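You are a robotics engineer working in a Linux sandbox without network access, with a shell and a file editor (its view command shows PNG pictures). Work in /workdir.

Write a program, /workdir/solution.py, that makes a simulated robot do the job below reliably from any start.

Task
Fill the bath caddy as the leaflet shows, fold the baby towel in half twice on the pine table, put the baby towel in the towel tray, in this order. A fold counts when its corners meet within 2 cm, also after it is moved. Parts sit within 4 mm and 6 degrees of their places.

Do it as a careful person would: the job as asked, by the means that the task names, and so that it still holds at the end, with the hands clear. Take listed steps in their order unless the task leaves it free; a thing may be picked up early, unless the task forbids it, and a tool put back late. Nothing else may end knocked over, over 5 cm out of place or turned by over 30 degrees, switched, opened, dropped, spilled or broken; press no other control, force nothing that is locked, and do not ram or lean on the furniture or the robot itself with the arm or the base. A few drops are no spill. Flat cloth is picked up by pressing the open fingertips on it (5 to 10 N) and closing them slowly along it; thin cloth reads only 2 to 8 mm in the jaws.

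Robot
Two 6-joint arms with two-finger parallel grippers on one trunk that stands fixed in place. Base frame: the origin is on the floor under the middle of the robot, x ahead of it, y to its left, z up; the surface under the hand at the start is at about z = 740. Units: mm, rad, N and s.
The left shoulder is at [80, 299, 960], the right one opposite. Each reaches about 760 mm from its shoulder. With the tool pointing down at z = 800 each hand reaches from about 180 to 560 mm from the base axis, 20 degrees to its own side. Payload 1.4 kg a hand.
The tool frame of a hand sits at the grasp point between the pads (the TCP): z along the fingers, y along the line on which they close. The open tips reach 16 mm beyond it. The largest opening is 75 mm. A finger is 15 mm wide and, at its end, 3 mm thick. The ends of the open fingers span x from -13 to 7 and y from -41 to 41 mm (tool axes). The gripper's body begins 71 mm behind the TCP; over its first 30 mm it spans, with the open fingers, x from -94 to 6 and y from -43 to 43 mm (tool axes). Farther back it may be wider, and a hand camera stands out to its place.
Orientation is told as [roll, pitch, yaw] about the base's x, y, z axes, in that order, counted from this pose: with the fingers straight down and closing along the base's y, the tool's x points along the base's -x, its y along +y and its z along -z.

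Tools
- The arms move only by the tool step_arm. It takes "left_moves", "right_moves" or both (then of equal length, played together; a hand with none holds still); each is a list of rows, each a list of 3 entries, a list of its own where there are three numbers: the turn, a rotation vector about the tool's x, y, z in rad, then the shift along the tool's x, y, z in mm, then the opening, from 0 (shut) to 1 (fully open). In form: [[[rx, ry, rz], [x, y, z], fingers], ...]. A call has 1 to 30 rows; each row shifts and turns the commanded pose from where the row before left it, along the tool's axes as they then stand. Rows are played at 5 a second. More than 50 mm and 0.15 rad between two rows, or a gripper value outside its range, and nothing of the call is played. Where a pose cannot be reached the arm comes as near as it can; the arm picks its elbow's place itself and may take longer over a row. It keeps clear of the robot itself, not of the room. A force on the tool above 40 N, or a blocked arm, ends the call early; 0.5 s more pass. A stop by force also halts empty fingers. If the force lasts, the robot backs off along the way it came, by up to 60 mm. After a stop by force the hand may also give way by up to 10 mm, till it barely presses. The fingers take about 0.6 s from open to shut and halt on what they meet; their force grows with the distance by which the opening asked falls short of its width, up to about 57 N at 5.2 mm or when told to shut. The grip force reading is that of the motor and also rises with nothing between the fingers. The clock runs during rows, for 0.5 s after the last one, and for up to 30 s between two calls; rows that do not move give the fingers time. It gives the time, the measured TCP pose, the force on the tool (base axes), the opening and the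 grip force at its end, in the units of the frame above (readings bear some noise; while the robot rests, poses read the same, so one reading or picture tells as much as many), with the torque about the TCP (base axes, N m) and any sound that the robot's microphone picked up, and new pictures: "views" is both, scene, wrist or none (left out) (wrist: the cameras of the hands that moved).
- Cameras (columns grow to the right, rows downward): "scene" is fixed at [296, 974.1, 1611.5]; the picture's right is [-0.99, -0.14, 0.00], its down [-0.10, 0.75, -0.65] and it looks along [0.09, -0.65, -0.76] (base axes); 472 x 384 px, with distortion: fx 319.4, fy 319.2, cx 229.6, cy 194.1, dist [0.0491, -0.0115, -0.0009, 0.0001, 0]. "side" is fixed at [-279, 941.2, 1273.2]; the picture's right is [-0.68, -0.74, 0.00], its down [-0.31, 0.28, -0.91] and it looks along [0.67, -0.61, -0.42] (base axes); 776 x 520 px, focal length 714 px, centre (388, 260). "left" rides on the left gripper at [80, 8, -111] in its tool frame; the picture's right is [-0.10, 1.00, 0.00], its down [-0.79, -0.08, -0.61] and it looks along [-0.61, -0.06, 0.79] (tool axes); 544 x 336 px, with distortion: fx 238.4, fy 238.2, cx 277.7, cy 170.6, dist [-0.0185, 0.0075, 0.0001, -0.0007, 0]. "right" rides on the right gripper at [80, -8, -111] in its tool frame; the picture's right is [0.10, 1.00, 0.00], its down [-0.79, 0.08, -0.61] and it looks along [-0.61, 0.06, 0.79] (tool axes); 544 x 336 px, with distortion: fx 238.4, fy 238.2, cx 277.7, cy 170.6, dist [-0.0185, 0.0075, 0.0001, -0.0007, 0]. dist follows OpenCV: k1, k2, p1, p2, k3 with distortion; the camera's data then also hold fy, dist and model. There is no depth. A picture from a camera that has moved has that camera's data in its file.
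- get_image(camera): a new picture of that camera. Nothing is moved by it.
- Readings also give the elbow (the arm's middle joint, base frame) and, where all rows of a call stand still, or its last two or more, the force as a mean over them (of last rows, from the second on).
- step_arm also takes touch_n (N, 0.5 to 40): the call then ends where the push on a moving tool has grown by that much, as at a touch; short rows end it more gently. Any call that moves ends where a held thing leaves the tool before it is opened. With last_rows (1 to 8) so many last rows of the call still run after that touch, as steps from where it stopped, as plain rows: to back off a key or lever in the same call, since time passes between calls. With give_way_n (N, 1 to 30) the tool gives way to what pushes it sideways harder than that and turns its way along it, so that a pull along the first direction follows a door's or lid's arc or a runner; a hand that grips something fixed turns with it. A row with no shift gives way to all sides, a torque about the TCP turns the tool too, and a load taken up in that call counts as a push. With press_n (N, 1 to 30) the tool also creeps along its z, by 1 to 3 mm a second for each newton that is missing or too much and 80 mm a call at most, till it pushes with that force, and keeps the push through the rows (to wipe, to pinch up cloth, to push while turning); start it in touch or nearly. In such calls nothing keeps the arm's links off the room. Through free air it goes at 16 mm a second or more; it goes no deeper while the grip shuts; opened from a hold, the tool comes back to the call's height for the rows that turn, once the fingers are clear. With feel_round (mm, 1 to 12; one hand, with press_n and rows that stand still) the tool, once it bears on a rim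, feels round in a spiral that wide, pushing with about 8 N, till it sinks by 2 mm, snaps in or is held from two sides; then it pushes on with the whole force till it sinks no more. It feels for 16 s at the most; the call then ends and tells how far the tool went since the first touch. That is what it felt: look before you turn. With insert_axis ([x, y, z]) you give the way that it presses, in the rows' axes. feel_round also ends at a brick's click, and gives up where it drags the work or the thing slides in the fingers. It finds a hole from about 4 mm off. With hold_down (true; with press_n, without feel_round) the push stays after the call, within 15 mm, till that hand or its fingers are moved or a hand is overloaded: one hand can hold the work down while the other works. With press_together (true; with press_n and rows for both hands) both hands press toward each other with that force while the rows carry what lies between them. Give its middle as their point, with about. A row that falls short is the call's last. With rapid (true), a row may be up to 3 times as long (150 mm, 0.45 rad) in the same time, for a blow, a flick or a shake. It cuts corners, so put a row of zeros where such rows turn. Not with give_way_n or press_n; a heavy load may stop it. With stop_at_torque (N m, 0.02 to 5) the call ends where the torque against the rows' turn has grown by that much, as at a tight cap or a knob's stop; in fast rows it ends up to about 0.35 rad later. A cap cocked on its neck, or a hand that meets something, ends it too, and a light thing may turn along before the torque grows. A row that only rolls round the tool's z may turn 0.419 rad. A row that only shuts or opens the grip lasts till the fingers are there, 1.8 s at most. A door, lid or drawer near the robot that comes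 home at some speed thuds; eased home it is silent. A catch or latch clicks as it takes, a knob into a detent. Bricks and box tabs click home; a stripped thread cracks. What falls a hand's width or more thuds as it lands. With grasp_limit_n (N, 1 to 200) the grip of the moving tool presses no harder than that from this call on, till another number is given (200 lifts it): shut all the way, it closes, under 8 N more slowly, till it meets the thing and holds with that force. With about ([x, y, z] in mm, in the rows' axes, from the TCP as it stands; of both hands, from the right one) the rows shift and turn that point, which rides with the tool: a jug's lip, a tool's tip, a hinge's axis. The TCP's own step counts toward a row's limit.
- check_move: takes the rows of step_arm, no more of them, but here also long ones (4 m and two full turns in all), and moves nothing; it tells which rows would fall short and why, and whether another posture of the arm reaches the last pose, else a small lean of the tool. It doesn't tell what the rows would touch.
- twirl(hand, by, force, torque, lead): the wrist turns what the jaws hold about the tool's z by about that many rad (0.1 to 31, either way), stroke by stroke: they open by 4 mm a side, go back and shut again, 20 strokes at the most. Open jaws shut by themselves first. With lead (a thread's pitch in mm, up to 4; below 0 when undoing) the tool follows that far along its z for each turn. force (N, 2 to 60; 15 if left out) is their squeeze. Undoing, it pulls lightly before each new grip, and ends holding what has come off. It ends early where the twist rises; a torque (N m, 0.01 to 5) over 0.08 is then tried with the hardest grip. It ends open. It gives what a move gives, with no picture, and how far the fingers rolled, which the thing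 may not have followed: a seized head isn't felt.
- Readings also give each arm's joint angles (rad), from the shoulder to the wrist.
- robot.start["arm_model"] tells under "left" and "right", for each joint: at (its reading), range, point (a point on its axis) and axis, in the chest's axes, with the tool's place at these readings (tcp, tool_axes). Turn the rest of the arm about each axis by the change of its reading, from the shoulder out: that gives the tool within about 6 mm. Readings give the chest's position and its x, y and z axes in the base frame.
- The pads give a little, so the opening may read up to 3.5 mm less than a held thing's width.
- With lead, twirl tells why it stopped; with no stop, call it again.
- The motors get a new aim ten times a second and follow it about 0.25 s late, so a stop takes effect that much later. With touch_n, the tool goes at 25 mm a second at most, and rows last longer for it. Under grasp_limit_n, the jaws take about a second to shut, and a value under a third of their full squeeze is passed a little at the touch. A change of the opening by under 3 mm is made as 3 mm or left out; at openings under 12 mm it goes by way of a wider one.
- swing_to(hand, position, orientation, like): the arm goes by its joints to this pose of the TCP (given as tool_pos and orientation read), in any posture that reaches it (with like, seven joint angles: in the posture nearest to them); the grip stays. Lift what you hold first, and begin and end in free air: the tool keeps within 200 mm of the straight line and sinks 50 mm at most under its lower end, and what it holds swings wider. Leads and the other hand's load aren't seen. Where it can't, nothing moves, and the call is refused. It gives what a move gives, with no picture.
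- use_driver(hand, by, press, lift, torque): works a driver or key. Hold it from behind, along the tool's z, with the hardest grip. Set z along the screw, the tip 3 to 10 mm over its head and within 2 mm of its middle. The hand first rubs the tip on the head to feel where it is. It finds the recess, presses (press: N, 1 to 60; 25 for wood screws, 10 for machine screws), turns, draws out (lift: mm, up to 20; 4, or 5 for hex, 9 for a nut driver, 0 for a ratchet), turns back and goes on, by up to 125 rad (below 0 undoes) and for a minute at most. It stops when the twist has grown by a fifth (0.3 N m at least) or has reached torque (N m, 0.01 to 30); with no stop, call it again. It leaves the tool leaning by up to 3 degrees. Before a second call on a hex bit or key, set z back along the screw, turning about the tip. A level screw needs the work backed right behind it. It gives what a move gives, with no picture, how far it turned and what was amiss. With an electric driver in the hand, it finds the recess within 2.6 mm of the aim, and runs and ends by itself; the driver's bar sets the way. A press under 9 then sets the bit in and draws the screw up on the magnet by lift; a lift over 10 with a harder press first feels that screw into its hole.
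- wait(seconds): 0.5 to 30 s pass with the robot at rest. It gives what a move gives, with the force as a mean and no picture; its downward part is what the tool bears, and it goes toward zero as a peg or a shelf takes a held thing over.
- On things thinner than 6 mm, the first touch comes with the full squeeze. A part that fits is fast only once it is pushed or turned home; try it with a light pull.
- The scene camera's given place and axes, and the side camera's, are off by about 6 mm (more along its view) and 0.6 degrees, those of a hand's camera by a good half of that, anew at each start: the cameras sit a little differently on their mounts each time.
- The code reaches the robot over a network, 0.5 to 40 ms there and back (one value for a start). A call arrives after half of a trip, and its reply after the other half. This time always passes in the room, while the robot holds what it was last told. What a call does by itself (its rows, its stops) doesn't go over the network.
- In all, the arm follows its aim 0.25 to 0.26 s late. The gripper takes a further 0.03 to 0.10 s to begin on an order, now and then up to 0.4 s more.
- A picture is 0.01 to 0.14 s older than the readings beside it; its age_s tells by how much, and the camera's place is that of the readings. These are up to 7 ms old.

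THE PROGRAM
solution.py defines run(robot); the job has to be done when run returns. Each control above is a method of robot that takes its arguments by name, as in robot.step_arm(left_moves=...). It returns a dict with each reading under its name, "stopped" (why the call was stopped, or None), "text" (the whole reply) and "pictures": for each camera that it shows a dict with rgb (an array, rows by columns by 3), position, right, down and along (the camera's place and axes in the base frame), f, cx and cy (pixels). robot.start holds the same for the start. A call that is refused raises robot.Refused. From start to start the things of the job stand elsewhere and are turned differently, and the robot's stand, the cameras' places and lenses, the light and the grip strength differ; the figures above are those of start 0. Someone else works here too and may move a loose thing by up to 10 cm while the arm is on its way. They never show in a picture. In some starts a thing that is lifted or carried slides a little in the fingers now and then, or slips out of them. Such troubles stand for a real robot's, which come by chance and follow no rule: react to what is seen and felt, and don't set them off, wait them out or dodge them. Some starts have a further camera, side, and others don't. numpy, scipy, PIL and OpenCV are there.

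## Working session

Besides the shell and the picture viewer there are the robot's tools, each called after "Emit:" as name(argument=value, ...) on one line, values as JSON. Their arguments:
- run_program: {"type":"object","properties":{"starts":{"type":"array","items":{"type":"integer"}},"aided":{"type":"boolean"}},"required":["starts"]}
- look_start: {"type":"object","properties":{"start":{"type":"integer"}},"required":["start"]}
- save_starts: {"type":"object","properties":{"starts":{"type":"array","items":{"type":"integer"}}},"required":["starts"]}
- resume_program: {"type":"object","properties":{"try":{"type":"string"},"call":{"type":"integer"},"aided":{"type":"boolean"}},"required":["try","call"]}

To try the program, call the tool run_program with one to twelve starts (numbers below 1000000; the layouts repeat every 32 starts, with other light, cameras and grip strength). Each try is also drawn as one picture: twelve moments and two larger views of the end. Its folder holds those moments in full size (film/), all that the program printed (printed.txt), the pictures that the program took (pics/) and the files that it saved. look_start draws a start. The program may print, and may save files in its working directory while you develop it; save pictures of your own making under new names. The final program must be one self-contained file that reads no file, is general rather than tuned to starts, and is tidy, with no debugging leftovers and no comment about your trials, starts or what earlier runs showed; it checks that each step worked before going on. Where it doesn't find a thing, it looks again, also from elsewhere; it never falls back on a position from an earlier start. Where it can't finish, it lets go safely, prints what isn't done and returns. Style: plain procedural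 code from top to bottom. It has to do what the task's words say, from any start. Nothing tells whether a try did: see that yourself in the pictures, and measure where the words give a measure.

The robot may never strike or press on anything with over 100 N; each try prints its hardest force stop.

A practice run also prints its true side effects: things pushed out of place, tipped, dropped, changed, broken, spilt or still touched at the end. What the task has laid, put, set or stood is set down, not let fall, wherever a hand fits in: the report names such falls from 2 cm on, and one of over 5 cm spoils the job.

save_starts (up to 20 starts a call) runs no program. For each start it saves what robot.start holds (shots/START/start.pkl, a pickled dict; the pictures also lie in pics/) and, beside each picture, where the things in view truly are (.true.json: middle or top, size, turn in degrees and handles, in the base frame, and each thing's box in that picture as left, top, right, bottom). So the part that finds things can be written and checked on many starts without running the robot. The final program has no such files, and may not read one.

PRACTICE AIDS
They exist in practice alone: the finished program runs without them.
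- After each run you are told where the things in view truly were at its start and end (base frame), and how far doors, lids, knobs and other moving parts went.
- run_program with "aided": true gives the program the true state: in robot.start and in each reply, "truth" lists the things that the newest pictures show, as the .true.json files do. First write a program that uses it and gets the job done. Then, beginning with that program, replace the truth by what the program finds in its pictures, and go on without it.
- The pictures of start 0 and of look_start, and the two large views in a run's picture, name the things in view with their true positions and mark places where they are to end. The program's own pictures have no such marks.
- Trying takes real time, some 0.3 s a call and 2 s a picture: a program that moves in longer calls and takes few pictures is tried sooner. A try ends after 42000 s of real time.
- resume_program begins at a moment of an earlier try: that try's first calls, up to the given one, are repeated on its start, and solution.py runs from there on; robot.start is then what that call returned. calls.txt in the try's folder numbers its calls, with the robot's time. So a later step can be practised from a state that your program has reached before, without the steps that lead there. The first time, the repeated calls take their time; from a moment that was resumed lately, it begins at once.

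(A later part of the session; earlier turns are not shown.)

Emit:
run_program(starts=[1,5,7,8,9,11,15,19,21,23,24,27], aided=true)

```text
start 1: the program ran to its end; ended at 1247 s after 823 calls; force stops 0; side effects: none; picture: runs/078_start1/film.png
truly, at the start (base frame, mm): bath caddy middle [515.0, 324.0, 760.0], turned -81.0 degrees; bath foam bottle middle [493.0, 675.0, 802.0], turned 38.0 degrees; shampoo bottle middle [398.0, 644.0, 799.0], turned 143.0 degrees; body milk bottle middle [370.0, 428.0, 794.0], turned -31.0 degrees; massage oil bottle middle [635.0, 515.0, 789.0], turned -174.0 degrees; caddy divider middle [264.0, 499.0, 769.0], turned -57.0 degrees; caddy divider middle [292.0, 456.0, 769.0], turned -57.0 degrees; baby soap middle [316.0, 587.0, 752.0], turned 131.0 degrees; cream jar middle [560.0, 583.0, 763.0], turned -170.0 degrees; little duck middle [320.0, 318.0, 764.0], turned 78.0 degrees; baby hairbrush middle [310.0, 212.0, 805.0], turned -81.0 degrees; bath thermometer middle [371.0, 225.0, 797.0], turned -81.0 degrees; baby towel middle [442.0, 63.0, 745.0], its own corners [[269.0, 186.0, 743.0], [280.0, -73.0, 743.0], [615.0, -36.0, 743.0], [604.0, 191.0, 743.0]], 96% lying open; pine table top [595.0, 200.0, 740.0], turned -90.0 degrees; towel tray top [474.0, -237.0, 744.0], turned -87.0 degrees; slotted block middle [278.0, 478.0, 750.0], turned -57.0 degrees
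truly, at the end (base frame, mm): bath caddy middle [463.0, 275.0, 760.0], turned -90.0 degrees; bath foam bottle middle [504.0, 377.0, 808.0], turned 12.0 degrees; shampoo bottle middle [504.0, 321.0, 805.0], turned 148.0 degrees; body milk bottle middle [504.0, 264.0, 800.0], turned 8.0 degrees; massage oil bottle middle [503.0, 208.0, 795.0], turned -179.0 degrees; caddy divider middle [434.0, 254.0, 769.0], turned -90.0 degrees; caddy divider middle [434.0, 330.0, 769.0], turned -90.0 degrees; baby soap middle [435.0, 371.0, 758.0], turned -91.0 degrees; cream jar middle [435.0, 291.0, 769.0], turned 85.0 degrees; little duck middle [446.0, 212.0, 770.0], turned -88.0 degrees; baby hairbrush middle [432.0, 153.0, 806.0], turned -75.0 degrees; bath thermometer middle [497.0, 162.0, 798.0], turned -75.0 degrees; baby towel middle [467.0, -217.0, 758.0], its own corners [[418.0, -160.0, 759.0], [501.0, -148.0, 754.0], [535.0, -155.0, 754.0], [553.0, -146.0, 747.0]], 28% lying open; pine table top [595.0, 200.0, 740.0], turned -90.0 degrees; towel tray top [474.0, -237.0, 744.0], turned -87.0 degrees; brush block middle [290.0, 231.0, 756.0], turned -79.0 degrees
While handling the towel: the arms fell short of their goal
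Done: the caddy is filled, and the towel lies folded in the tray.

start 5: the program ran to its end; ended at 1171 s after 753 calls; force stops 0; side effects: bp caddy is still touched; picture: runs/078_start5/film.png
truly, at the start (base frame, mm): bath caddy middle [469.0, 328.0, 760.0], turned -89.0 degrees; bath foam bottle middle [634.0, 426.0, 802.0], turned -35.0 degrees; shampoo bottle middle [381.0, 678.0, 799.0], turned -38.0 degrees; body milk bottle middle [454.0, 510.0, 794.0], turned 0.0 degrees; massage oil bottle middle [525.0, 513.0, 789.0], turned 46.0 degrees; caddy divider middle [292.0, 632.0, 769.0], turned -107.0 degrees; caddy divider middle [277.0, 582.0, 769.0], turned -107.0 degrees; baby soap middle [284.0, 479.0, 752.0], turned -9.0 degrees; cream jar middle [466.0, 585.0, 763.0], turned -153.0 degrees; little duck middle [333.0, 367.0, 764.0], turned 167.0 degrees; baby hairbrush middle [235.0, 258.0, 805.0], turned -96.0 degrees; bath thermometer middle [297.0, 254.0, 797.0], turned -96.0 degrees; baby towel middle [458.0, 71.0, 745.0], its own corners [[289.0, 198.0, 743.0], [292.0, -60.0, 743.0], [628.0, -32.0, 743.0], [623.0, 194.0, 743.0]], 95% lying open; pine table top [595.0, 200.0, 740.0], turned -90.0 degrees; towel tray top [469.0, -257.0, 744.0], turned -80.0 degrees; brush block middle [266.0, 258.0, 756.0], turned -96.0 degrees
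truly, at the end (base frame, mm): bath caddy middle [293.0, 291.0, 783.0], turned -12.0 degrees; bath foam bottle middle [200.0, 363.0, 813.0], turned 43.0 degrees; shampoo bottle middle [255.0, 349.0, 815.0], turned -81.0 degrees; body milk bottle middle [310.0, 336.0, 815.0], turned 10.0 degrees; massage oil bottle middle [364.0, 324.0, 815.0], turned 180.0 degrees; caddy divider middle [306.0, 262.0, 798.0], turned -13.0 degrees; caddy divider middle [232.0, 278.0, 791.0], turned -12.0 degrees; baby soap middle [196.0, 310.0, 778.0], turned 168.0 degrees; cream jar middle [260.0, 286.0, 792.0], turned -34.0 degrees; little duck middle [339.0, 277.0, 801.0], turned -24.0 degrees; baby hairbrush middle [336.0, 266.0, 823.0], turned -108.0 degrees; bath thermometer middle [410.0, 313.0, 823.0], turned -26.0 degrees; baby towel middle [470.0, -238.0, 756.0], its own corners [[501.0, -162.0, 754.0], [542.0, -166.0, 753.0], [549.0, -167.0, 757.0], [542.0, -161.0, 747.0]], 29% lying open; pine table top [595.0, 200.0, 740.0], turned -90.0 degrees; towel tray top [469.0, -257.0, 744.0], turned -80.0 degrees; brush block middle [246.0, 206.0, 756.0], turned -60.0 degrees
While handling the towel: the arms fell short of their goal
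Done: the caddy is filled, and the towel lies folded in the tray.

start 7: the program ran to its end; ended at 1208 s after 804 calls; force stops 0; side effects: none; picture: runs/078_start7/film.png
truly, at the start (base frame, mm): bath caddy middle [459.0, 408.0, 760.0], turned -90.0 degrees; bath foam bottle middle [514.0, 700.0, 802.0], turned -79.0 degrees; shampoo bottle middle [585.0, 541.0, 799.0], turned -164.0 degrees; body milk bottle middle [582.0, 612.0, 794.0], turned 33.0 degrees; massage oil bottle middle [290.0, 719.0, 789.0], turned -95.0 degrees; caddy divider middle [387.0, 637.0, 769.0], turned -109.0 degrees; caddy divider middle [370.0, 588.0, 769.0], turned -109.0 degrees; baby soap middle [393.0, 764.0, 752.0], turned -64.0 degrees; cream jar middle [303.0, 440.0, 763.0], turned 54.0 degrees; little duck middle [489.0, 610.0, 764.0], turned -173.0 degrees; baby hairbrush middle [277.0, 333.0, 805.0], turned -70.0 degrees; bath thermometer middle [334.0, 358.0, 797.0], turned -70.0 degrees; baby towel middle [455.0, 97.0, 745.0], its own corners [[292.0, 234.0, 743.0], [281.0, -25.0, 743.0], [618.0, -18.0, 743.0], [630.0, 208.0, 743.0]], 95% lying open; pine table top [595.0, 250.0, 740.0], turned -90.0 degrees; towel tray top [418.0, -204.0, 744.0], turned -110.0 degrees; towel tray middle [418.0, -204.0, 754.0], turned -110.0 degrees
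truly, at the end (base frame, mm): bath caddy middle [459.0, 408.0, 760.0], turned -90.0 degrees; bath foam bottle middle [500.0, 509.0, 808.0], turned -83.0 degrees; shampoo bottle middle [500.0, 453.0, 805.0], turned -167.0 degrees; body milk bottle middle [499.0, 397.0, 800.0], turned 44.0 degrees; massage oil bottle middle [500.0, 340.0, 795.0], turned 163.0 degrees; caddy divider middle [430.0, 387.0, 769.0], turned -90.0 degrees; caddy divider middle [430.0, 463.0, 769.0], turned -90.0 degrees; baby soap middle [430.0, 501.0, 758.0], turned -90.0 degrees; cream jar middle [430.0, 424.0, 769.0], turned 118.0 degrees; little duck middle [428.0, 350.0, 770.0], turned -89.0 degrees; baby hairbrush middle [425.0, 287.0, 806.0], turned -91.0 degrees; bath thermometer middle [497.0, 290.0, 798.0], turned -116.0 degrees; baby towel middle [418.0, -187.0, 755.0], its own corners [[506.0, -143.0, 754.0], [501.0, -140.0, 763.0], [502.0, -150.0, 766.0], [511.0, -146.0, 747.0]], 27% lying open; pine table top [595.0, 250.0, 740.0], turned -90.0 degrees; towel tray top [418.0, -204.0, 744.0], turned -110.0 degrees; brush block middle [314.0, 349.0, 756.0], turned -69.0 degrees
Done: the caddy is filled, and the towel lies folded in the tray.

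start 8: the program ran to its end; ended at 596 s after 339 calls; force stops 0; side effects: none; picture: runs/078_start8/film.png
truly, at the start (base frame, mm): bath caddy middle [609.0, 425.0, 760.0], turned -110.0 degrees; bath foam bottle middle [429.0, 813.0, 802.0], turned -140.0 degrees; shampoo bottle middle [636.0, 680.0, 799.0], turned -35.0 degrees; body milk bottle middle [454.0, 548.0, 794.0], turned 171.0 degrees; massage oil bottle middle [529.0, 692.0, 789.0], turned -123.0 degrees; caddy divider middle [377.0, 646.0, 769.0], turned -93.0 degrees; caddy divider middle [374.0, 594.0, 769.0], turned -93.0 degrees; baby soap middle [436.0, 396.0, 752.0], turned -131.0 degrees; cream jar middle [512.0, 810.0, 763.0], turned 98.0 degrees; little duck middle [370.0, 494.0, 764.0], turned 167.0 degrees; baby hairbrush middle [387.0, 281.0, 805.0], turned -73.0 degrees; bath thermometer middle [446.0, 302.0, 797.0], turned -73.0 degrees; baby towel middle [490.0, 90.0, 745.0], its own corners [[313.0, 207.0, 743.0], [332.0, -51.0, 743.0], [665.0, -5.0, 743.0], [651.0, 220.0, 743.0]], 96% lying open; pine table top [695.0, 250.0, 740.0], turned -90.0 degrees; towel tray top [477.0, -176.0, 744.0], turned -101.0 degrees; slotted block middle [376.0, 620.0, 750.0], turned -93.0 degrees
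truly, at the end (base frame, mm): bath caddy middle [609.0, 425.0, 760.0], turned -110.0 degrees; bath foam bottle middle [429.0, 813.0, 802.0], turned -140.0 degrees; shampoo bottle middle [636.0, 680.0, 799.0], turned -35.0 degrees; body milk bottle middle [338.0, 340.0, 794.0], turned 149.0 degrees; massage oil bottle middle [529.0, 692.0, 789.0], turned -123.0 degrees; caddy divider middle [574.0, 415.0, 769.0], turned -110.0 degrees; caddy divider middle [601.0, 486.0, 769.0], turned -110.0 degrees; baby soap middle [611.0, 524.0, 758.0], turned -118.0 degrees; cream jar middle [512.0, 810.0, 763.0], turned 98.0 degrees; little duck middle [370.0, 494.0, 764.0], turned 167.0 degrees; baby hairbrush middle [387.0, 281.0, 805.0], turned -73.0 degrees; bath thermometer middle [446.0, 302.0, 797.0], turned -73.0 degrees; baby towel middle [490.0, 90.0, 745.0], its own corners [[313.0, 207.0, 743.0], [332.0, -51.0, 743.0], [665.0, -5.0, 743.0], [651.0, 220.0, 743.0]], 96% lying open; pine table top [695.0, 250.0, 740.0], turned -90.0 degrees; towel tray top [477.0, -176.0, 744.0], turned -101.0 degrees; brush block middle [416.0, 293.0, 756.0], turned -73.0 degrees
While moving the soap: the hand did not get to its goal
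Stopped, because no way to grip the soap was found. Not done: the soap is not in its place in the caddy; the cream jar is not in its place in the caddy; the duck is not in its place in the caddy; the bath foam bottle is not in its place in the caddy; the shampoo bottle is not in its place in the caddy; the body milk bottle is not in its place in the caddy; the massage oil bottle is not in its place in the caddy; the hairbrush is not in its place in the caddy; the thermometer is not in its place in the caddy; the towel is not folded twice; the towel is not in the tray.

start 9: the program ran to its end; ended at 1238 s after 827 calls; force stops 0; side effects: none; picture: runs/078_start9/film.png
truly, at the start (base frame, mm): bath caddy middle [472.0, 343.0, 760.0], turned 91.0 degrees; bath foam bottle middle [541.0, 531.0, 802.0], turned 93.0 degrees; shampoo bottle middle [327.0, 718.0, 799.0], turned 21.0 degrees; body milk bottle middle [541.0, 587.0, 794.0], turned -12.0 degrees; massage oil bottle middle [227.0, 472.0, 789.0], turned -21.0 degrees; caddy divider middle [291.0, 609.0, 769.0], turned -74.0 degrees; caddy divider middle [305.0, 559.0, 769.0], turned -74.0 degrees; baby soap middle [277.0, 318.0, 752.0], turned 53.0 degrees; cream jar middle [317.0, 424.0, 763.0], turned 111.0 degrees; little duck middle [402.0, 662.0, 764.0], turned -44.0 degrees; baby hairbrush middle [291.0, 219.0, 805.0], turned -95.0 degrees; bath thermometer middle [353.0, 217.0, 797.0], turned -95.0 degrees; baby towel middle [441.0, 36.0, 745.0], its own corners [[271.0, 164.0, 743.0], [274.0, -95.0, 743.0], [610.0, -70.0, 743.0], [610.0, 156.0, 743.0]], 95% lying open; pine table top [595.0, 200.0, 740.0], turned -90.0 degrees; towel tray top [494.0, -277.0,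 744.0], turned -69.0 degrees; brush block middle [323.0, 219.0, 756.0], turned -95.0 degrees
truly, at the end (base frame, mm): bath caddy middle [472.0, 343.0, 760.0], turned 91.0 degrees; bath foam bottle middle [436.0, 242.0, 808.0], turned 25.0 degrees; shampoo bottle middle [434.0, 296.0, 805.0], turned -109.0 degrees; body milk bottle middle [432.0, 353.0, 800.0], turned -98.0 degrees; massage oil bottle middle [430.0, 410.0, 795.0], turned -29.0 degrees; caddy divider middle [502.0, 289.0, 769.0], turned -88.0 degrees; caddy divider middle [500.0, 365.0, 769.0], turned -88.0 degrees; baby soap middle [504.0, 249.0, 758.0], turned -89.0 degrees; cream jar middle [501.0, 327.0, 769.0], turned -5.0 degrees; little duck middle [501.0, 403.0, 770.0], turned 92.0 degrees; baby hairbrush middle [505.0, 463.0, 806.0], turned 91.0 degrees; bath thermometer middle [434.0, 458.0, 798.0], turned -2.0 degrees; baby towel middle [504.0, -280.0, 756.0], its own corners [[548.0, -205.0, 752.0], [537.0, -175.0, 747.0], [567.0, -200.0, 762.0], [545.0, -196.0, 747.0]], 30% lying open; pine table top [595.0, 200.0, 740.0], turned -90.0 degrees; towel tray top [494.0, -277.0, 744.0], turned -69.0 degrees; brush block middle [328.0, 218.0, 756.0], turned -93.0 degrees
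While moving the cream jar: stopped in row 5 (left hand): the held thing left the tool; the commanded pose is now the measured one
While handling the towel: the arms fell short of their goal
Stopped, because the towel lies crumpled. Not done: the towel is not in the tray.

start 11: the program ran to its end; ended at 537 s after 321 calls; force stops 0; side effects: none; picture: runs/078_start11/film.png
truly, at the start (base frame, mm): bath caddy middle [606.0, 350.0, 760.0], turned -90.0 degrees; bath foam bottle middle [449.0, 554.0, 802.0], turned 113.0 degrees; shampoo bottle middle [614.0, 670.0, 799.0], turned -124.0 degrees; body milk bottle middle [303.0, 633.0, 794.0], turned 131.0 degrees; massage oil bottle middle [478.0, 221.0, 789.0], turned -81.0 degrees; caddy divider middle [321.0, 496.0, 769.0], turned -61.0 degrees; caddy divider middle [346.0, 451.0, 769.0], turned -61.0 degrees; baby soap middle [550.0, 559.0, 752.0], turned 12.0 degrees; cream jar middle [345.0, 342.0, 763.0], turned -174.0 degrees; little duck middle [487.0, 451.0, 764.0], turned 87.0 degrees; baby hairbrush middle [330.0, 195.0, 805.0], turned -91.0 degrees; bath thermometer middle [392.0, 197.0, 797.0], turned -91.0 degrees; baby towel middle [428.0, 9.0, 745.0], its own corners [[259.0, 138.0, 743.0], [260.0, -122.0, 743.0], [596.0, -98.0, 743.0], [597.0, 128.0, 743.0]], 94% lying open; pine table top [645.0, 150.0, 740.0], turned -90.0 degrees; towel tray top [526.0, -322.0, 744.0], turned -116.0 degrees; slotted block middle [333.0, 474.0, 750.0], turned -61.0 degrees
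truly, at the end (base frame, mm): bath caddy middle [606.0, 350.0, 760.0], turned -90.0 degrees; bath foam bottle middle [374.0, 716.0, 802.0], turned 145.0 degrees; shampoo bottle middle [614.0, 670.0, 799.0], turned -124.0 degrees; body milk bottle middle [303.0, 633.0, 794.0], turned 131.0 degrees; massage oil bottle middle [478.0, 221.0, 789.0], turned -81.0 degrees; caddy divider middle [576.0, 328.0, 769.0], turned -90.0 degrees; caddy divider middle [576.0, 404.0, 769.0], turned -90.0 degrees; baby soap middle [581.0, 452.0, 758.0], turned 98.0 degrees; cream jar middle [345.0, 342.0, 763.0], turned -174.0 degrees; little duck middle [487.0, 451.0, 764.0], turned 87.0 degrees; baby hairbrush middle [330.0, 195.0, 805.0], turned -91.0 degrees; bath thermometer middle [392.0, 197.0, 797.0], turned -91.0 degrees; baby towel middle [428.0, 9.0, 745.0], its own corners [[259.0, 138.0, 743.0], [260.0, -122.0, 743.0], [596.0, -98.0, 743.0], [597.0, 128.0, 743.0]], 94% lying open; pine table top [645.0, 150.0, 740.0], turned -90.0 degrees; towel tray top [526.0, -322.0, 744.0], turned -116.0 degrees; slotted block middle [334.0, 473.0, 750.0], turned -61.0 degrees
While moving the soap: the hand did not get to its goal
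Stopped, because no way to grip the soap was found. Not done: the soap is not in its place in the caddy; the cream jar is not in its place in the caddy; the duck is not in its place in the caddy; the bath foam bottle is not in its place in the caddy; the shampoo bottle is not in its place in the caddy; the body milk bottle is not in its place in the caddy; the massage oil bottle is not in its place in the caddy; the hairbrush is not in its place in the caddy; the thermometer is not in its place in the caddy; the towel is not folded twice; the towel is not in the tray.

start 15: the program ran to its end; ended at 2158 s after 1317 calls; force stops 0; side effects: none; picture: runs/078_start15/film.png
truly, at the start (base frame, mm): bath caddy middle [432.0, 366.0, 760.0], turned 100.0 degrees; bath foam bottle middle [578.0, 606.0, 802.0], turned 145.0 degrees; shampoo bottle middle [360.0, 625.0, 799.0], turned 96.0 degrees; body milk bottle middle [386.0, 683.0, 794.0], turned -97.0 degrees; massage oil bottle middle [491.0, 627.0, 789.0], turned 46.0 degrees; caddy divider middle [278.0, 672.0, 769.0], turned -91.0 degrees; caddy divider middle [278.0, 620.0, 769.0], turned -91.0 degrees; baby soap middle [467.0, 737.0, 752.0], turned 118.0 degrees; cream jar middle [238.0, 376.0, 763.0], turned -82.0 degrees; little duck middle [207.0, 449.0, 764.0], turned -124.0 degrees; baby hairbrush middle [233.0, 216.0, 805.0], turned -66.0 degrees; bath thermometer middle [289.0, 243.0, 797.0], turned -66.0 degrees; baby towel middle [360.0, 50.0, 745.0], its own corners [[191.0, 178.0, 743.0], [193.0, -81.0, 743.0], [529.0, -56.0, 743.0], [529.0, 169.0, 743.0]], 97% lying open; pine table top [545.0, 200.0, 740.0], turned -90.0 degrees; towel tray top [398.0, -196.0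, 744.0], turned -84.0 degrees; brush block middle [261.0, 231.0, 756.0], turned -66.0 degrees
truly, at the end (base frame, mm): bath caddy middle [432.0, 366.0, 760.0], turned 100.0 degrees; bath foam bottle middle [411.0, 259.0, 808.0], turned 117.0 degrees; shampoo bottle middle [401.0, 316.0, 805.0], turned 96.0 degrees; body milk bottle middle [390.0, 371.0, 800.0], turned -55.0 degrees; massage oil bottle middle [381.0, 425.0, 795.0], turned 19.0 degrees; caddy divider middle [457.0, 392.0, 769.0], turned -80.0 degrees; caddy divider middle [472.0, 317.0, 769.0], turned -80.0 degrees; baby soap middle [480.0, 281.0, 758.0], turned -78.0 degrees; cream jar middle [466.0, 354.0, 769.0], turned 119.0 degrees; little duck middle [451.0, 430.0, 770.0], turned 103.0 degrees; baby hairbrush middle [445.0, 488.0, 806.0], turned 98.0 degrees; bath thermometer middle [351.0, 275.0, 747.0], turned -148.0 degrees; baby towel middle [360.0, 50.0, 745.0], its own corners [[191.0, 178.0, 743.0], [193.0, -81.0, 743.0], [529.0, -56.0, 743.0], [529.0, 169.0, 743.0]], 97% lying open; pine table top [545.0, 200.0, 740.0], turned -90.0 degrees; towel tray top [398.0, -196.0, 744.0], turned -84.0 degrees; brush block middle [244.0, 237.0, 756.0], turned -62.0 degrees
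While moving the massage oil bottle: it slipped out of the fingers
While moving the thermometer: it did not go into its place
Stopped, because no way to grip the thermometer was found. Not done: the thermometer is not in its place in the caddy; the towel is not folded twice; the towel is not in the tray.

start 19: the program ran to its end; ended at 108 s after 69 calls; force stops 0; side effects: none; picture: runs/078_start19/film.png
truly, at the start (base frame, mm): bath caddy middle [559.0, 358.0, 760.0], turned -90.0 degrees; bath foam bottle middle [680.0, 443.0, 802.0], turned -100.0 degrees; shampoo bottle middle [680.0, 542.0, 799.0], turned 16.0 degrees; body milk bottle middle [313.0, 601.0, 794.0], turned -131.0 degrees; massage oil bottle middle [398.0, 331.0, 789.0], turned -97.0 degrees; caddy divider middle [434.0, 567.0, 769.0], turned -96.0 degrees; caddy divider middle [429.0, 516.0, 769.0], turned -96.0 degrees; baby soap middle [534.0, 633.0, 752.0], turned 151.0 degrees; cream jar middle [347.0, 451.0, 763.0], turned -85.0 degrees; little duck middle [551.0, 539.0, 764.0], turned 176.0 degrees; baby hairbrush middle [345.0, 252.0, 805.0], turned -110.0 degrees; bath thermometer middle [405.0, 233.0, 797.0], turned -110.0 degrees; baby towel middle [575.0, 58.0, 745.0], its own corners [[410.0, 192.0, 743.0], [403.0, -67.0, 743.0], [740.0, -54.0, 743.0], [748.0, 172.0, 743.0]], 95% lying open; pine table top [695.0, 200.0, 740.0], turned -90.0 degrees; towel tray top [543.0, -216.0, 744.0], turned -103.0 degrees; brush block middle [376.0, 244.0, 756.0], turned -110.0 degrees
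truly, at the end (base frame, mm): bath caddy middle [559.0, 358.0, 760.0], turned -90.0 degrees; bath foam bottle middle [680.0, 443.0, 802.0], turned -100.0 degrees; shampoo bottle middle [680.0, 542.0, 799.0], turned 16.0 degrees; body milk bottle middle [313.0, 601.0, 794.0], turned -131.0 degrees; massage oil bottle middle [398.0, 331.0, 789.0], turned -97.0 degrees; caddy divider middle [434.0, 567.0, 769.0], turned -96.0 degrees; caddy divider middle [429.0, 516.0, 769.0], turned -96.0 degrees; baby soap middle [534.0, 633.0, 752.0], turned 151.0 degrees; cream jar middle [347.0, 451.0, 763.0], turned -85.0 degrees; little duck middle [551.0, 539.0, 764.0], turned 176.0 degrees; baby hairbrush middle [345.0, 252.0, 805.0], turned -110.0 degrees; bath thermometer middle [405.0, 233.0, 797.0], turned -110.0 degrees; baby towel middle [575.0, 58.0, 745.0], its own corners [[410.0, 192.0, 743.0], [403.0, -67.0, 743.0], [740.0, -54.0, 743.0], [748.0, 172.0, 743.0]], 95% lying open; pine table top [695.0, 200.0, 740.0], turned -90.0 degrees; towel tray top [543.0, -216.0, 744.0], turned -103.0 degrees; brush block middle [376.0, 244.0, 756.0], turned -110.0 degrees
Stopped, because a pose is out of reach. Not done: the first divider is not in its place in the caddy; the second divider is not in its place in the caddy; the soap is not in its place in the caddy; the cream jar is not in its place in the caddy; the duck is not in its place in the caddy; the bath foam bottle is not in its place in the caddy; the shampoo bottle is not in its place in the caddy; the body milk bottle is not in its place in the caddy; the massage oil bottle is not in its place in the caddy; the hairbrush is not in its place in the caddy; the thermometer is not in its place in the caddy; the towel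 is not folded twice; the towel is not in the tray.

start 21: the program ran to its end; ended at 1067 s after 731 calls; force stops 0; side effects: none; picture: runs/078_start21/film.png
truly, at the start (base frame, mm): bath caddy middle [409.0, 308.0, 760.0], turned -90.0 degrees; bath foam bottle middle [290.0, 719.0, 802.0], turned -15.0 degrees; shampoo bottle middle [548.0, 436.0, 799.0], turned -82.0 degrees; body milk bottle middle [240.0, 444.0, 794.0], turned 23.0 degrees; massage oil bottle middle [522.0, 636.0, 789.0], turned -36.0 degrees; caddy divider middle [236.0, 581.0, 769.0], turned -99.0 degrees; caddy divider middle [228.0, 530.0, 769.0], turned -99.0 degrees; baby soap middle [392.0, 517.0, 752.0], turned 110.0 degrees; cream jar middle [256.0, 334.0, 763.0], turned -106.0 degrees; little duck middle [585.0, 277.0, 764.0], turned 37.0 degrees; baby hairbrush middle [206.0, 245.0, 805.0], turned -111.0 degrees; bath thermometer middle [265.0, 226.0, 797.0], turned -111.0 degrees; baby towel middle [413.0, 6.0, 745.0], its own corners [[237.0, 126.0, 743.0], [253.0, -133.0, 743.0], [587.0, -92.0, 743.0], [576.0, 134.0, 743.0]], 96% lying open; pine table top [545.0, 150.0, 740.0], turned -90.0 degrees; towel tray top [383.0, -286.0, 744.0], turned -119.0 degrees; brush block middle [236.0, 237.0, 756.0], turned -111.0 degrees
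truly, at the end (base frame, mm): bath caddy middle [409.0, 308.0, 760.0], turned -90.0 degrees; bath foam bottle middle [448.0, 409.0, 808.0], turned -73.0 degrees; shampoo bottle middle [449.0, 354.0, 805.0], turned -8.0 degrees; body milk bottle middle [450.0, 296.0, 800.0], turned -54.0 degrees; massage oil bottle middle [449.0, 241.0, 795.0], turned -36.0 degrees; caddy divider middle [380.0, 363.0, 769.0], turned -90.0 degrees; caddy divider middle [379.0, 287.0, 769.0], turned -90.0 degrees; baby soap middle [380.0, 403.0, 758.0], turned 90.0 degrees; cream jar middle [379.0, 323.0, 769.0], turned 25.0 degrees; little duck middle [380.0, 247.0, 770.0], turned -91.0 degrees; baby hairbrush middle [373.0, 189.0, 806.0], turned -90.0 degrees; bath thermometer middle [447.0, 191.0, 798.0], turned -128.0 degrees; baby towel middle [385.0, -269.0, 756.0], its own corners [[474.0, -236.0, 754.0], [477.0, -237.0, 760.0], [480.0, -257.0, 767.0], [480.0, -241.0, 747.0]], 27% lying open; pine table top [545.0, 150.0, 740.0], turned -90.0 degrees; towel tray top [383.0, -286.0, 744.0], turned -119.0 degrees; brush block middle [244.0, 233.0, 756.0], turned -111.0 degrees
Done: the caddy is filled, and the towel lies folded in the tray.

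start 23: the program ran to its end; ended at 467 s after 306 calls; force stops 0; side effects: none; picture: runs/078_start23/film.png
truly, at the start (base frame, mm): bath caddy middle [455.0, 316.0, 760.0], turned -90.0 degrees; bath foam bottle middle [570.0, 516.0, 802.0], turned -163.0 degrees; shampoo bottle middle [450.0, 691.0, 799.0], turned 79.0 degrees; body milk bottle middle [580.0, 331.0, 794.0], turned -60.0 degrees; massage oil bottle middle [331.0, 490.0, 789.0], turned 166.0 degrees; caddy divider middle [337.0, 619.0, 769.0], turned -100.0 degrees; caddy divider middle [328.0, 567.0, 769.0], turned -100.0 degrees; baby soap middle [528.0, 684.0, 752.0], turned 104.0 degrees; cream jar middle [269.0, 473.0, 763.0], turned 78.0 degrees; little duck middle [331.0, 347.0, 764.0], turned 6.0 degrees; baby hairbrush middle [253.0, 220.0, 805.0], turned -89.0 degrees; bath thermometer middle [315.0, 224.0, 797.0], turned -89.0 degrees; baby towel middle [449.0, 55.0, 745.0], its own corners [[274.0, 176.0, 743.0], [288.0, -83.0, 743.0], [622.0, -42.0, 743.0], [612.0, 183.0, 743.0]], 96% lying open; pine table top [595.0, 200.0, 740.0], turned -90.0 degrees; towel tray top [462.0, -248.0, 744.0], turned -109.0 degrees; slotted block middle [333.0, 593.0, 750.0], turned -100.0 degrees
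truly, at the end (base frame, mm): bath caddy middle [455.0, 316.0, 760.0], turned -90.0 degrees; bath foam bottle middle [570.0, 516.0, 802.0], turned -163.0 degrees; shampoo bottle middle [340.0, 517.0, 799.0], turned 110.0 degrees; body milk bottle middle [580.0, 331.0, 794.0], turned -60.0 degrees; massage oil bottle middle [317.0, 450.0, 755.0], turned 166.0 degrees; caddy divider middle [426.0, 295.0, 769.0], turned -90.0 degrees; caddy divider middle [426.0, 371.0, 769.0], turned -90.0 degrees; baby soap middle [547.0, 694.0, 752.0], turned 100.0 degrees; cream jar middle [269.0, 473.0, 763.0], turned 78.0 degrees; little duck middle [331.0, 347.0, 764.0], turned 6.0 degrees; baby hairbrush middle [253.0, 220.0, 805.0], turned -89.0 degrees; bath thermometer middle [315.0, 224.0, 797.0], turned -89.0 degrees; baby towel middle [449.0, 55.0, 745.0], its own corners [[274.0, 176.0, 743.0], [288.0, -83.0, 743.0], [622.0, -42.0, 743.0], [612.0, 183.0, 743.0]], 96% lying open; pine table top [595.0, 200.0, 740.0], turned -90.0 degrees; towel tray top [462.0, -248.0, 744.0], turned -109.0 degrees; brush block middle [284.0, 224.0, 756.0], turned -89.0 degrees
While moving the soap: the hand did not get to its goal
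While moving the soap: the hand did not get to its goal
While moving the soap: the hand did not get to its goal
Stopped, because no way to grip the soap was found. Not done: the soap is not in its place in the caddy; the cream jar is not in its place in the caddy; the duck is not in its place in the caddy; the bath foam bottle is not in its place in the caddy; the shampoo bottle is not in its place in the caddy; the body milk bottle is not in its place in the caddy; the massage oil bottle is not in its place in the caddy; the hairbrush is not in its place in the caddy; the thermometer is not in its place in the caddy; the towel is not folded twice; the towel is not in the tray.

start 24: the program ran to its end; ended at 1061 s after 727 calls; force stops 0; side effects: none; picture: runs/078_start24/film.png
truly, at the start (base frame, mm): bath caddy middle [471.0, 389.0, 760.0], turned -75.0 degrees; bath foam bottle middle [212.0, 707.0, 802.0], turned 10.0 degrees; shampoo bottle middle [280.0, 722.0, 799.0], turned -158.0 degrees; body milk bottle middle [518.0, 638.0, 794.0], turned -48.0 degrees; massage oil bottle middle [429.0, 638.0, 789.0], turned -19.0 degrees; caddy divider middle [334.0, 641.0, 769.0], turned -102.0 degrees; caddy divider middle [324.0, 590.0, 769.0], turned -102.0 degrees; baby soap middle [237.0, 528.0, 752.0], turned 1.0 degrees; cream jar middle [257.0, 401.0, 763.0], turned 110.0 degrees; little duck middle [304.0, 320.0, 764.0], turned -89.0 degrees; baby hairbrush middle [225.0, 230.0, 805.0], turned -74.0 degrees; bath thermometer middle [284.0, 249.0, 797.0], turned -74.0 degrees; baby towel middle [420.0, 58.0, 745.0], its own corners [[251.0, 187.0, 743.0], [252.0, -72.0, 743.0], [588.0, -49.0, 743.0], [590.0, 177.0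, 743.0]], 95% lying open; pine table top [545.0, 200.0, 740.0], turned -90.0 degrees; towel tray top [394.0, -265.0, 744.0], turned -90.0 degrees; slotted block middle [329.0, 615.0, 750.0], turned -102.0 degrees
truly, at the end (base frame, mm): bath caddy middle [471.0, 389.0, 760.0], turned -75.0 degrees; bath foam bottle middle [484.0, 498.0, 808.0], turned -53.0 degrees; shampoo bottle middle [500.0, 441.0, 805.0], turned 100.0 degrees; body milk bottle middle [514.0, 388.0, 800.0], turned 12.0 degrees; massage oil bottle middle [527.0, 333.0, 795.0], turned -101.0 degrees; caddy divider middle [449.0, 361.0, 769.0], turned 105.0 degrees; caddy divider middle [429.0, 434.0, 769.0], turned -75.0 degrees; baby soap middle [419.0, 473.0, 758.0], turned 105.0 degrees; cream jar middle [438.0, 396.0, 769.0], turned 146.0 degrees; little duck middle [458.0, 324.0, 770.0], turned -76.0 degrees; baby hairbrush middle [468.0, 265.0, 806.0], turned -76.0 degrees; bath thermometer middle [538.0, 285.0, 798.0], turned -3.0 degrees; baby towel middle [390.0, -247.0, 756.0], its own corners [[460.0, -178.0, 752.0], [466.0, -178.0, 759.0], [468.0, -193.0, 765.0], [464.0, -180.0, 747.0]], 26% lying open; pine table top [545.0, 200.0, 740.0], turned -90.0 degrees; towel tray top [394.0, -265.0, 744.0], turned -90.0 degrees; brush block middle [262.0, 239.0, 756.0], turned -73.0 degrees
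Done: the caddy is filled, and the towel lies folded in the tray.

start 27: the program ran to its end; ended at 1269 s after 834 calls; force stops 0; side effects: none; picture: runs/078_start27/film.png
truly, at the start (base frame, mm): bath caddy middle [460.0, 344.0, 760.0], turned -90.0 degrees; bath foam bottle middle [459.0, 564.0, 802.0], turned 18.0 degrees; shampoo bottle middle [330.0, 473.0, 799.0], turned -13.0 degrees; body milk bottle middle [584.0, 474.0, 794.0], turned -154.0 degrees; massage oil bottle middle [397.0, 740.0, 789.0], turned -180.0 degrees; caddy divider middle [270.0, 591.0, 769.0], turned -69.0 degrees; caddy divider middle [288.0, 542.0, 769.0], turned -69.0 degrees; baby soap middle [542.0, 602.0, 752.0], turned 7.0 degrees; cream jar middle [331.0, 376.0, 763.0], turned -146.0 degrees; little duck middle [249.0, 345.0, 764.0], turned -153.0 degrees; baby hairbrush middle [267.0, 235.0, 805.0], turned -95.0 degrees; bath thermometer middle [329.0, 232.0, 797.0], turned -95.0 degrees; baby towel middle [395.0, 70.0, 745.0], its own corners [[222.0, 193.0, 743.0], [232.0, -66.0, 743.0], [567.0, -32.0, 743.0], [561.0, 195.0, 743.0]], 97% lying open; pine table top [595.0, 200.0, 740.0], turned -90.0 degrees; towel tray top [480.0, -247.0, 744.0], turned -78.0 degrees; slotted block middle [279.0, 567.0, 750.0], turned -69.0 degrees
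truly, at the end (base frame, mm): bath caddy middle [460.0, 344.0, 760.0], turned -90.0 degrees; bath foam bottle middle [501.0, 446.0, 808.0], turned -1.0 degrees; shampoo bottle middle [500.0, 388.0, 805.0], turned -95.0 degrees; body milk bottle middle [501.0, 332.0, 800.0], turned -92.0 degrees; massage oil bottle middle [501.0, 277.0, 795.0], turned 175.0 degrees; caddy divider middle [430.0, 398.0, 769.0], turned -90.0 degrees; caddy divider middle [432.0, 322.0, 769.0], turned -90.0 degrees; baby soap middle [430.0, 437.0, 758.0], turned 90.0 degrees; cream jar middle [431.0, 360.0, 769.0], turned -67.0 degrees; little duck middle [430.0, 285.0, 770.0], turned -86.0 degrees; baby hairbrush middle [426.0, 224.0, 806.0], turned -90.0 degrees; bath thermometer middle [498.0, 228.0, 798.0], turned -78.0 degrees; baby towel middle [479.0, -228.0, 756.0], its own corners [[525.0, -148.0, 753.0], [537.0, -144.0, 757.0], [550.0, -157.0, 764.0], [537.0, -146.0, 747.0]], 27% lying open; pine table top [595.0, 200.0, 740.0], turned -90.0 degrees; towel tray top [480.0, -247.0, 744.0], turned -78.0 degrees; brush block middle [303.0, 233.0, 756.0], turned -93.0 degrees
Done: the caddy is filled, and the towel lies folded in the tray.
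```

```bash
cd /workdir
python3 tmp/ts.py 078 | cut -c1-190; for s in 1 5 9; do echo == $s; sed -n '/^SNAP flat/,$p' runs/078_start$s/log.txt | grep -B7 -A3 TROUBLE | cut -c1-220; done
```

```text
078_start1
    REGAIN 710 left None [  21.6   61.6  -10.4 -179.9  -16.4   42.6]
    REGAIN 711 right None [ -8.3  24.2 -19.9   2.3  -2.5  -3. ]
    TROUBLE 712 the arms fell short of their goal
  fold2 @734 L2(-141  36) L3(-64  25) L4(-32   9) z[32. 50.  9.] max 145 743 [6.6] [-0.1] l s0.25 d0 c1.0 g L(-145  34) R(-65  30)
  tray  @774 L2(-133 -12) L3(-50  -5) L4(-18 -14) z[19. 14. 14.] max 134 787 [12.5] [0.0] r s0.30 d c0.0 box [-93 -64] [95 66] [0. 0.]  [-70.5]
  jog   @774 L2(-136  -5) L3(-52   1) L4(-19  -8) z[19. 14. 14.] max 136  box [-101 -45] [95 86] [0. 0.]  [-43.3]
078_start5
    REGAIN 638 left None [  35.7   64.   -13.7 -208.   -77.2   69.8]
    REGAIN 639 right None [ -8.9  26.2 -21.9   0.9  16.7  -5.3]
    TROUBLE 640 the arms fell short of their goal
    REGAIN 647 left None [  9.2 -43.3  15.1 118.3  -6.5 -52.9]
    REGAIN 649 left None [  6.2 -46.1  18.7 126.5  13.2 -48.3]
  fold2 @664 L2(-42  26) L3( -7   5) L4( -8   9) z[ 9.  6. 14.] max 49 673 [5.3] [0.0] r s0.25 d120 c0.0 g L(-42  25) R( 14  31)
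  tray  @704 L2(-43  11) L3( -1  -8) L4(  3  -7) z[14. 13. 18.] max 49 717 [8.7] [0.0] r s0.30 d c0.0 box [-87 -84] [98 48] [0. 0.]  [-78.9]
  jog   @704 L2(-41   6) L3( -1  -5) L4(  6  -7) z[14. 13. 17.] max 48  box [-97 -44] [93 81] [0. 0.]  [-45.2]
078_start7
    REGAIN 170 left None [ -0.2  62.  -84.5  59.3 -22.5 -13.3]
  F1 @665 678 [3.7, 2.4] [-0.15, 0.15] l s0.10  c0.0 L( -6  10) R(  8  17) z[10.  9.]
  fold2 @715 L2( -6  10) L3(-11  11) L4(-15  -4) z[10. 17. 21.] max 16 724 [5.5] [-0.1] l s0.25 d0 c0.9 g L( -6   9) R( 12  14)
  tray  @755 L2( -5   7) L3( -8  10) L4(-12  -7) z[14. 21. 25.] max 18 768 [7.7] [0.0] r s0.30 d c0.0 box [-91 -68] [80 62] [0. 0.]  [-70.1]
  jog   @755 L2( -6   1) L3(-11   2) L4( -7  -7) z[14. 23. 26.] max 12  box [-100 -60] [85 86] [0. 0.]  [-45.7]
078_start8

078_start9
    REGAIN 239 left stopped in row 5 (left hand): the held thing left the tool; the commanded pose is now the meas
  F1 @687 699 [3.4, 2.5] [-0.15, 0.25] l s0.10  c0.1 L( -2   0) R( -3   6) z[12. 11.]
  fold2 @737 L2( -1  -7) L3(  1  22) L4( 13  -7) z[ 9.  3. 19.] max 32 746 [5.5] [0.0] r s0.25 d120 c0.2 g L( -2   0) R(  0   1)
    REGAIN 801 right None [   3.8 -107.9  121.3  -72.8   45.4   21.2]
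    TROUBLE 802 the arms fell short of their goal
078_start11
    REGAIN 298 left None [ -4.9 -65.8  27.4  -5.4 -20.6 -16.7]
078_start15

078_start19
    REGAIN 29 left None [  6.4  21.7 -23.5  21.4 -11.9  19.4]
078_start21
  F1 @592 604 [3.1, 2.4] [-0.15, 0.25] l s0.10  c0.1 L( -7   4) R(  2  11) z[10. 10.]
  fold2 @642 L2( -8   4) L3( -9   3) L4(-10  -8) z[10. 16. 23.] max 13 651 [4.1] [-0.05] r s0.25 d90 c0.3 g L( -9   4) R(  7  11)
  tray  @682 L2( -5   8) L3( -2   8) L4( -6 -19) z[14. 20. 25.] max 27 695 [7.8] [0.0] r s0.30 d c0.0 box [-90 -74] [76 60] [0. 0.]  [-76.1]
  jog   @682 L2( -8   2) L3( -5   2) L4(  8 -14) z[14. 20. 27.] max 22  box [-104 -61] [82 86] [0. 0.]  [-47.4]
078_start23

078_start24
  F1 @589 601 [3.6, 2.3] [-0.15, 0.25] l s0.10  c0.1 L( -5  12) R(  6  20) z[8. 9.]
  fold2 @638 L2( -6  11) L3(  2  -1) L4( -3  -6) z[ 9. 15. 22.] max 17 647 [6.6] [-0.05] r s0.25 d120 c0.5 g L( -6  11) R( 10  17)
  tray  @678 L2( -5   6) L3(  3  -1) L4(  1 -15) z[12. 19. 25.] max 22 691 [7.9] [0.0] r s0.30 d c0.0 box [-86 -85] [92 56] [0. 0.]  [-83.5]
  jog   @678 L2( -4   2) L3(  2   2) L4(  4 -13) z[12. 19. 25.] max 17  box [-99 -54] [78 87] [0. 0.]  [-44.9]
078_start27
  F1 @696 708 [2.2, 2.2] [-0.15, 0.2] l s0.10  c0.0 L(-12  12) R(  2  19) z[10. 10.]
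  fold2 @745 L2(-13  10) L3(  1   7) L4( -1  -1) z[ 9. 13. 20.] max 16 754 [4.1] [0.0] r s0.25 d120 c0.3 g L(-13  11) R(  7  17)
  tray  @785 L2(-13   1) L3(  0   2) L4( 10 -14) z[13. 17. 23.] max 27 798 [8.5] [0.0] r s0.30 d c0.0 box [-80 -84] [90 46] [0. 0.]  [-83.8]
  jog   @785 L2(-12   0) L3(  0   2) L4( 11 -13) z[13. 17. 24.] max 27  box [-91 -53] [88 88] [0. 0.]  [-45.9]
== 1
 CARRY 702 [('l', 3.6, array([ 4.6, -6.2,  1.6]), array([  5.8, -14.6])), ('r', 2.6, array([2.7, 6.7, 0.1]), array([ 3.8, 20.1]))]
SNAP carry 703 [284 184 760 294 -68 766 597 -67 743 594 192 743] 766.0 0.94
 CARRY 704 [('l', 3.6, array([15.5,  1.4, -0.2]), array([  1.1, -14.9])), ('r', 2.3, array([ 8.1, 11.4,  2.4]), array([-1.4, 19.8]))]
SNAP carry 705 [224 164 905 232 -90 913 440 -62 743 471 167 743] 913.0 0.66
 EDGE 709 [453.6  56.5] yaw -7.7 half 118.9 moved [ -6.1 -10.6] true [(2, -2, 119), (3, -2, -112)]
REGAIN 710 left None [  21.6   61.6  -10.4 -179.9  -16.4   42.6]
REGAIN 711 right None [ -8.3  24.2 -19.9   2.3  -2.5  -3. ]
TROUBLE 712 the arms fell short of their goal
SNAP trouble 713 [368 209 845 367 -45 835 440 -63 743 471 167 743] 849.0 0.51
 pre 714
SNAP after 718 [320 197 788 366 -40 764 440 -63 743 471 167 743] 796.0 0.51
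== 5
 EDGE 631 [450.9  15.6] yaw -3.4 half 120.1 moved [-3.3 27.4] true [(2, 1, 124), (3, 10, -128)]
 CARRY 632 [('l', 2.3, array([-9.6, -6.9, -0.9]), array([ -0.6, -10. ])), ('r', 2.3, array([3.8, 2.6, 2.1]), array([ 1.5, 24.7]))]
SNAP carry 633 [ 379  160  824  373  -93  835  442 -108  743  450  143  743] 835.0 0.53
 CORNER 635 [ 3.7 -0.2] [-12.4  -2.1]
 CORNER 637 [-0.9  5.1] [-0.2  1.1]
REGAIN 638 left None [  35.7   64.   -13.7 -208.   -77.2   69.8]
REGAIN 639 right None [ -8.9  26.2 -21.9   0.9  16.7  -5.3]
TROUBLE 640 the arms fell short of their goal
SNAP trouble 641 [ 381  163  802  420  -87  791  441 -110  743  456  136  743] 808.0 0.5
 pre 642
SNAP after 646 [ 421  168  753  446  -76  751  441 -111  743  462  141  743] 759.0 0.55
== 9
 CARRY 794 [('r', 8.4, array([1.7, 2.3, 1.5]), array([-1.1, 31. ]))]
SNAP carry 795 [ 508 -101  748  499  -71  743  525  -95  756  506  -95  743] 840.0 0.21
TRAY none 797
 CARRY 798 [('r', 8.4, array([ 1.8, 11.7,  5.7]), array([ 4. , 17.4]))]
SNAP carry 799 [ 547 -207  753  537 -177  747  563 -201  763  544 -198  747] 791.0 0.27
 pre 799
REGAIN 801 right None [   3.8 -107.9  121.3  -72.8   45.4   21.2]
TROUBLE 802 the arms fell short of their goal
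SNAP trouble 803 [ 548 -205  752  537 -175  747  567 -200  762  545 -196  747] 776.0 0.3
 pre 803
SNAP after 807 [ 548 -205  752  537 -175  747  567 -200  762  545 -196  747] 776.0 0.3
```

```bash
cd /workdir && cat runs/078_start19/log.txt | cut -c1-250 | tail; tail -5 runs/078_start19/calls.txt | cut -c1-200; sed -n '/^def raised/,$p' src/p5_plan.py
```

```text
REGAIN 29 left None [  6.4  21.7 -23.5  21.4 -11.9  19.4]
== first divider mark 61
OVER 69
65 102.3 s get_image
66 104.1 s step_arm
67 105.2 s step_arm
68 107.0 s step_arm
69 108.1 s step_arm
def raised(arm, q, spheres, height):
    """A posture above the given one in which the spheres are over a height, leaning as far as that takes."""
    p, R = forward(arm, q + arm.offsets)
    turn = rot_z(heading(arm, p))
    for lean in sorted(np.arange(-0.7, 0.91, 0.05), key=abs):
        leaned = turn @ rot_y(-lean) @ turn.T @ R
        rise = max(height - p[2] - ((spheres[:, :3] @ leaned[2]) - spheres[:, 3]).min(), 0)
        above = motors_for(arm, p + rise * UP, leaned)
        if slack(above) > 0.02:
            return above
    return q


def route(arm, solids, spheres, goal, least):
    """Postures to a goal on the lowest way over a least height that keeps the spheres clear."""
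    def gap(q):
        body = arm_spheres(arm, q, spheres)
        return min(clearance(body, solids), lowest(body) - TABLE)

    wanted, ways = min(22, gap(arm.q) - 2, gap(goal) - 2), []
    for height in np.arange(least, TABLE + 231, 20):
        stops = [arm.q, raised(arm, arm.q, spheres, height), raised(arm, goal, spheres, height), goal]
        legs = [joint_line(a, b, 0.06) for a, b in zip(stops, stops[1:])]
        ways.append((min(min(map(gap, legs[0] + legs[2])) - wanted, min(map(gap, legs[1])) - 22), legs))
        if ways[-1][0] >= 0:
            break
    return max(ways, key=lambda way: way[0])[1]
```

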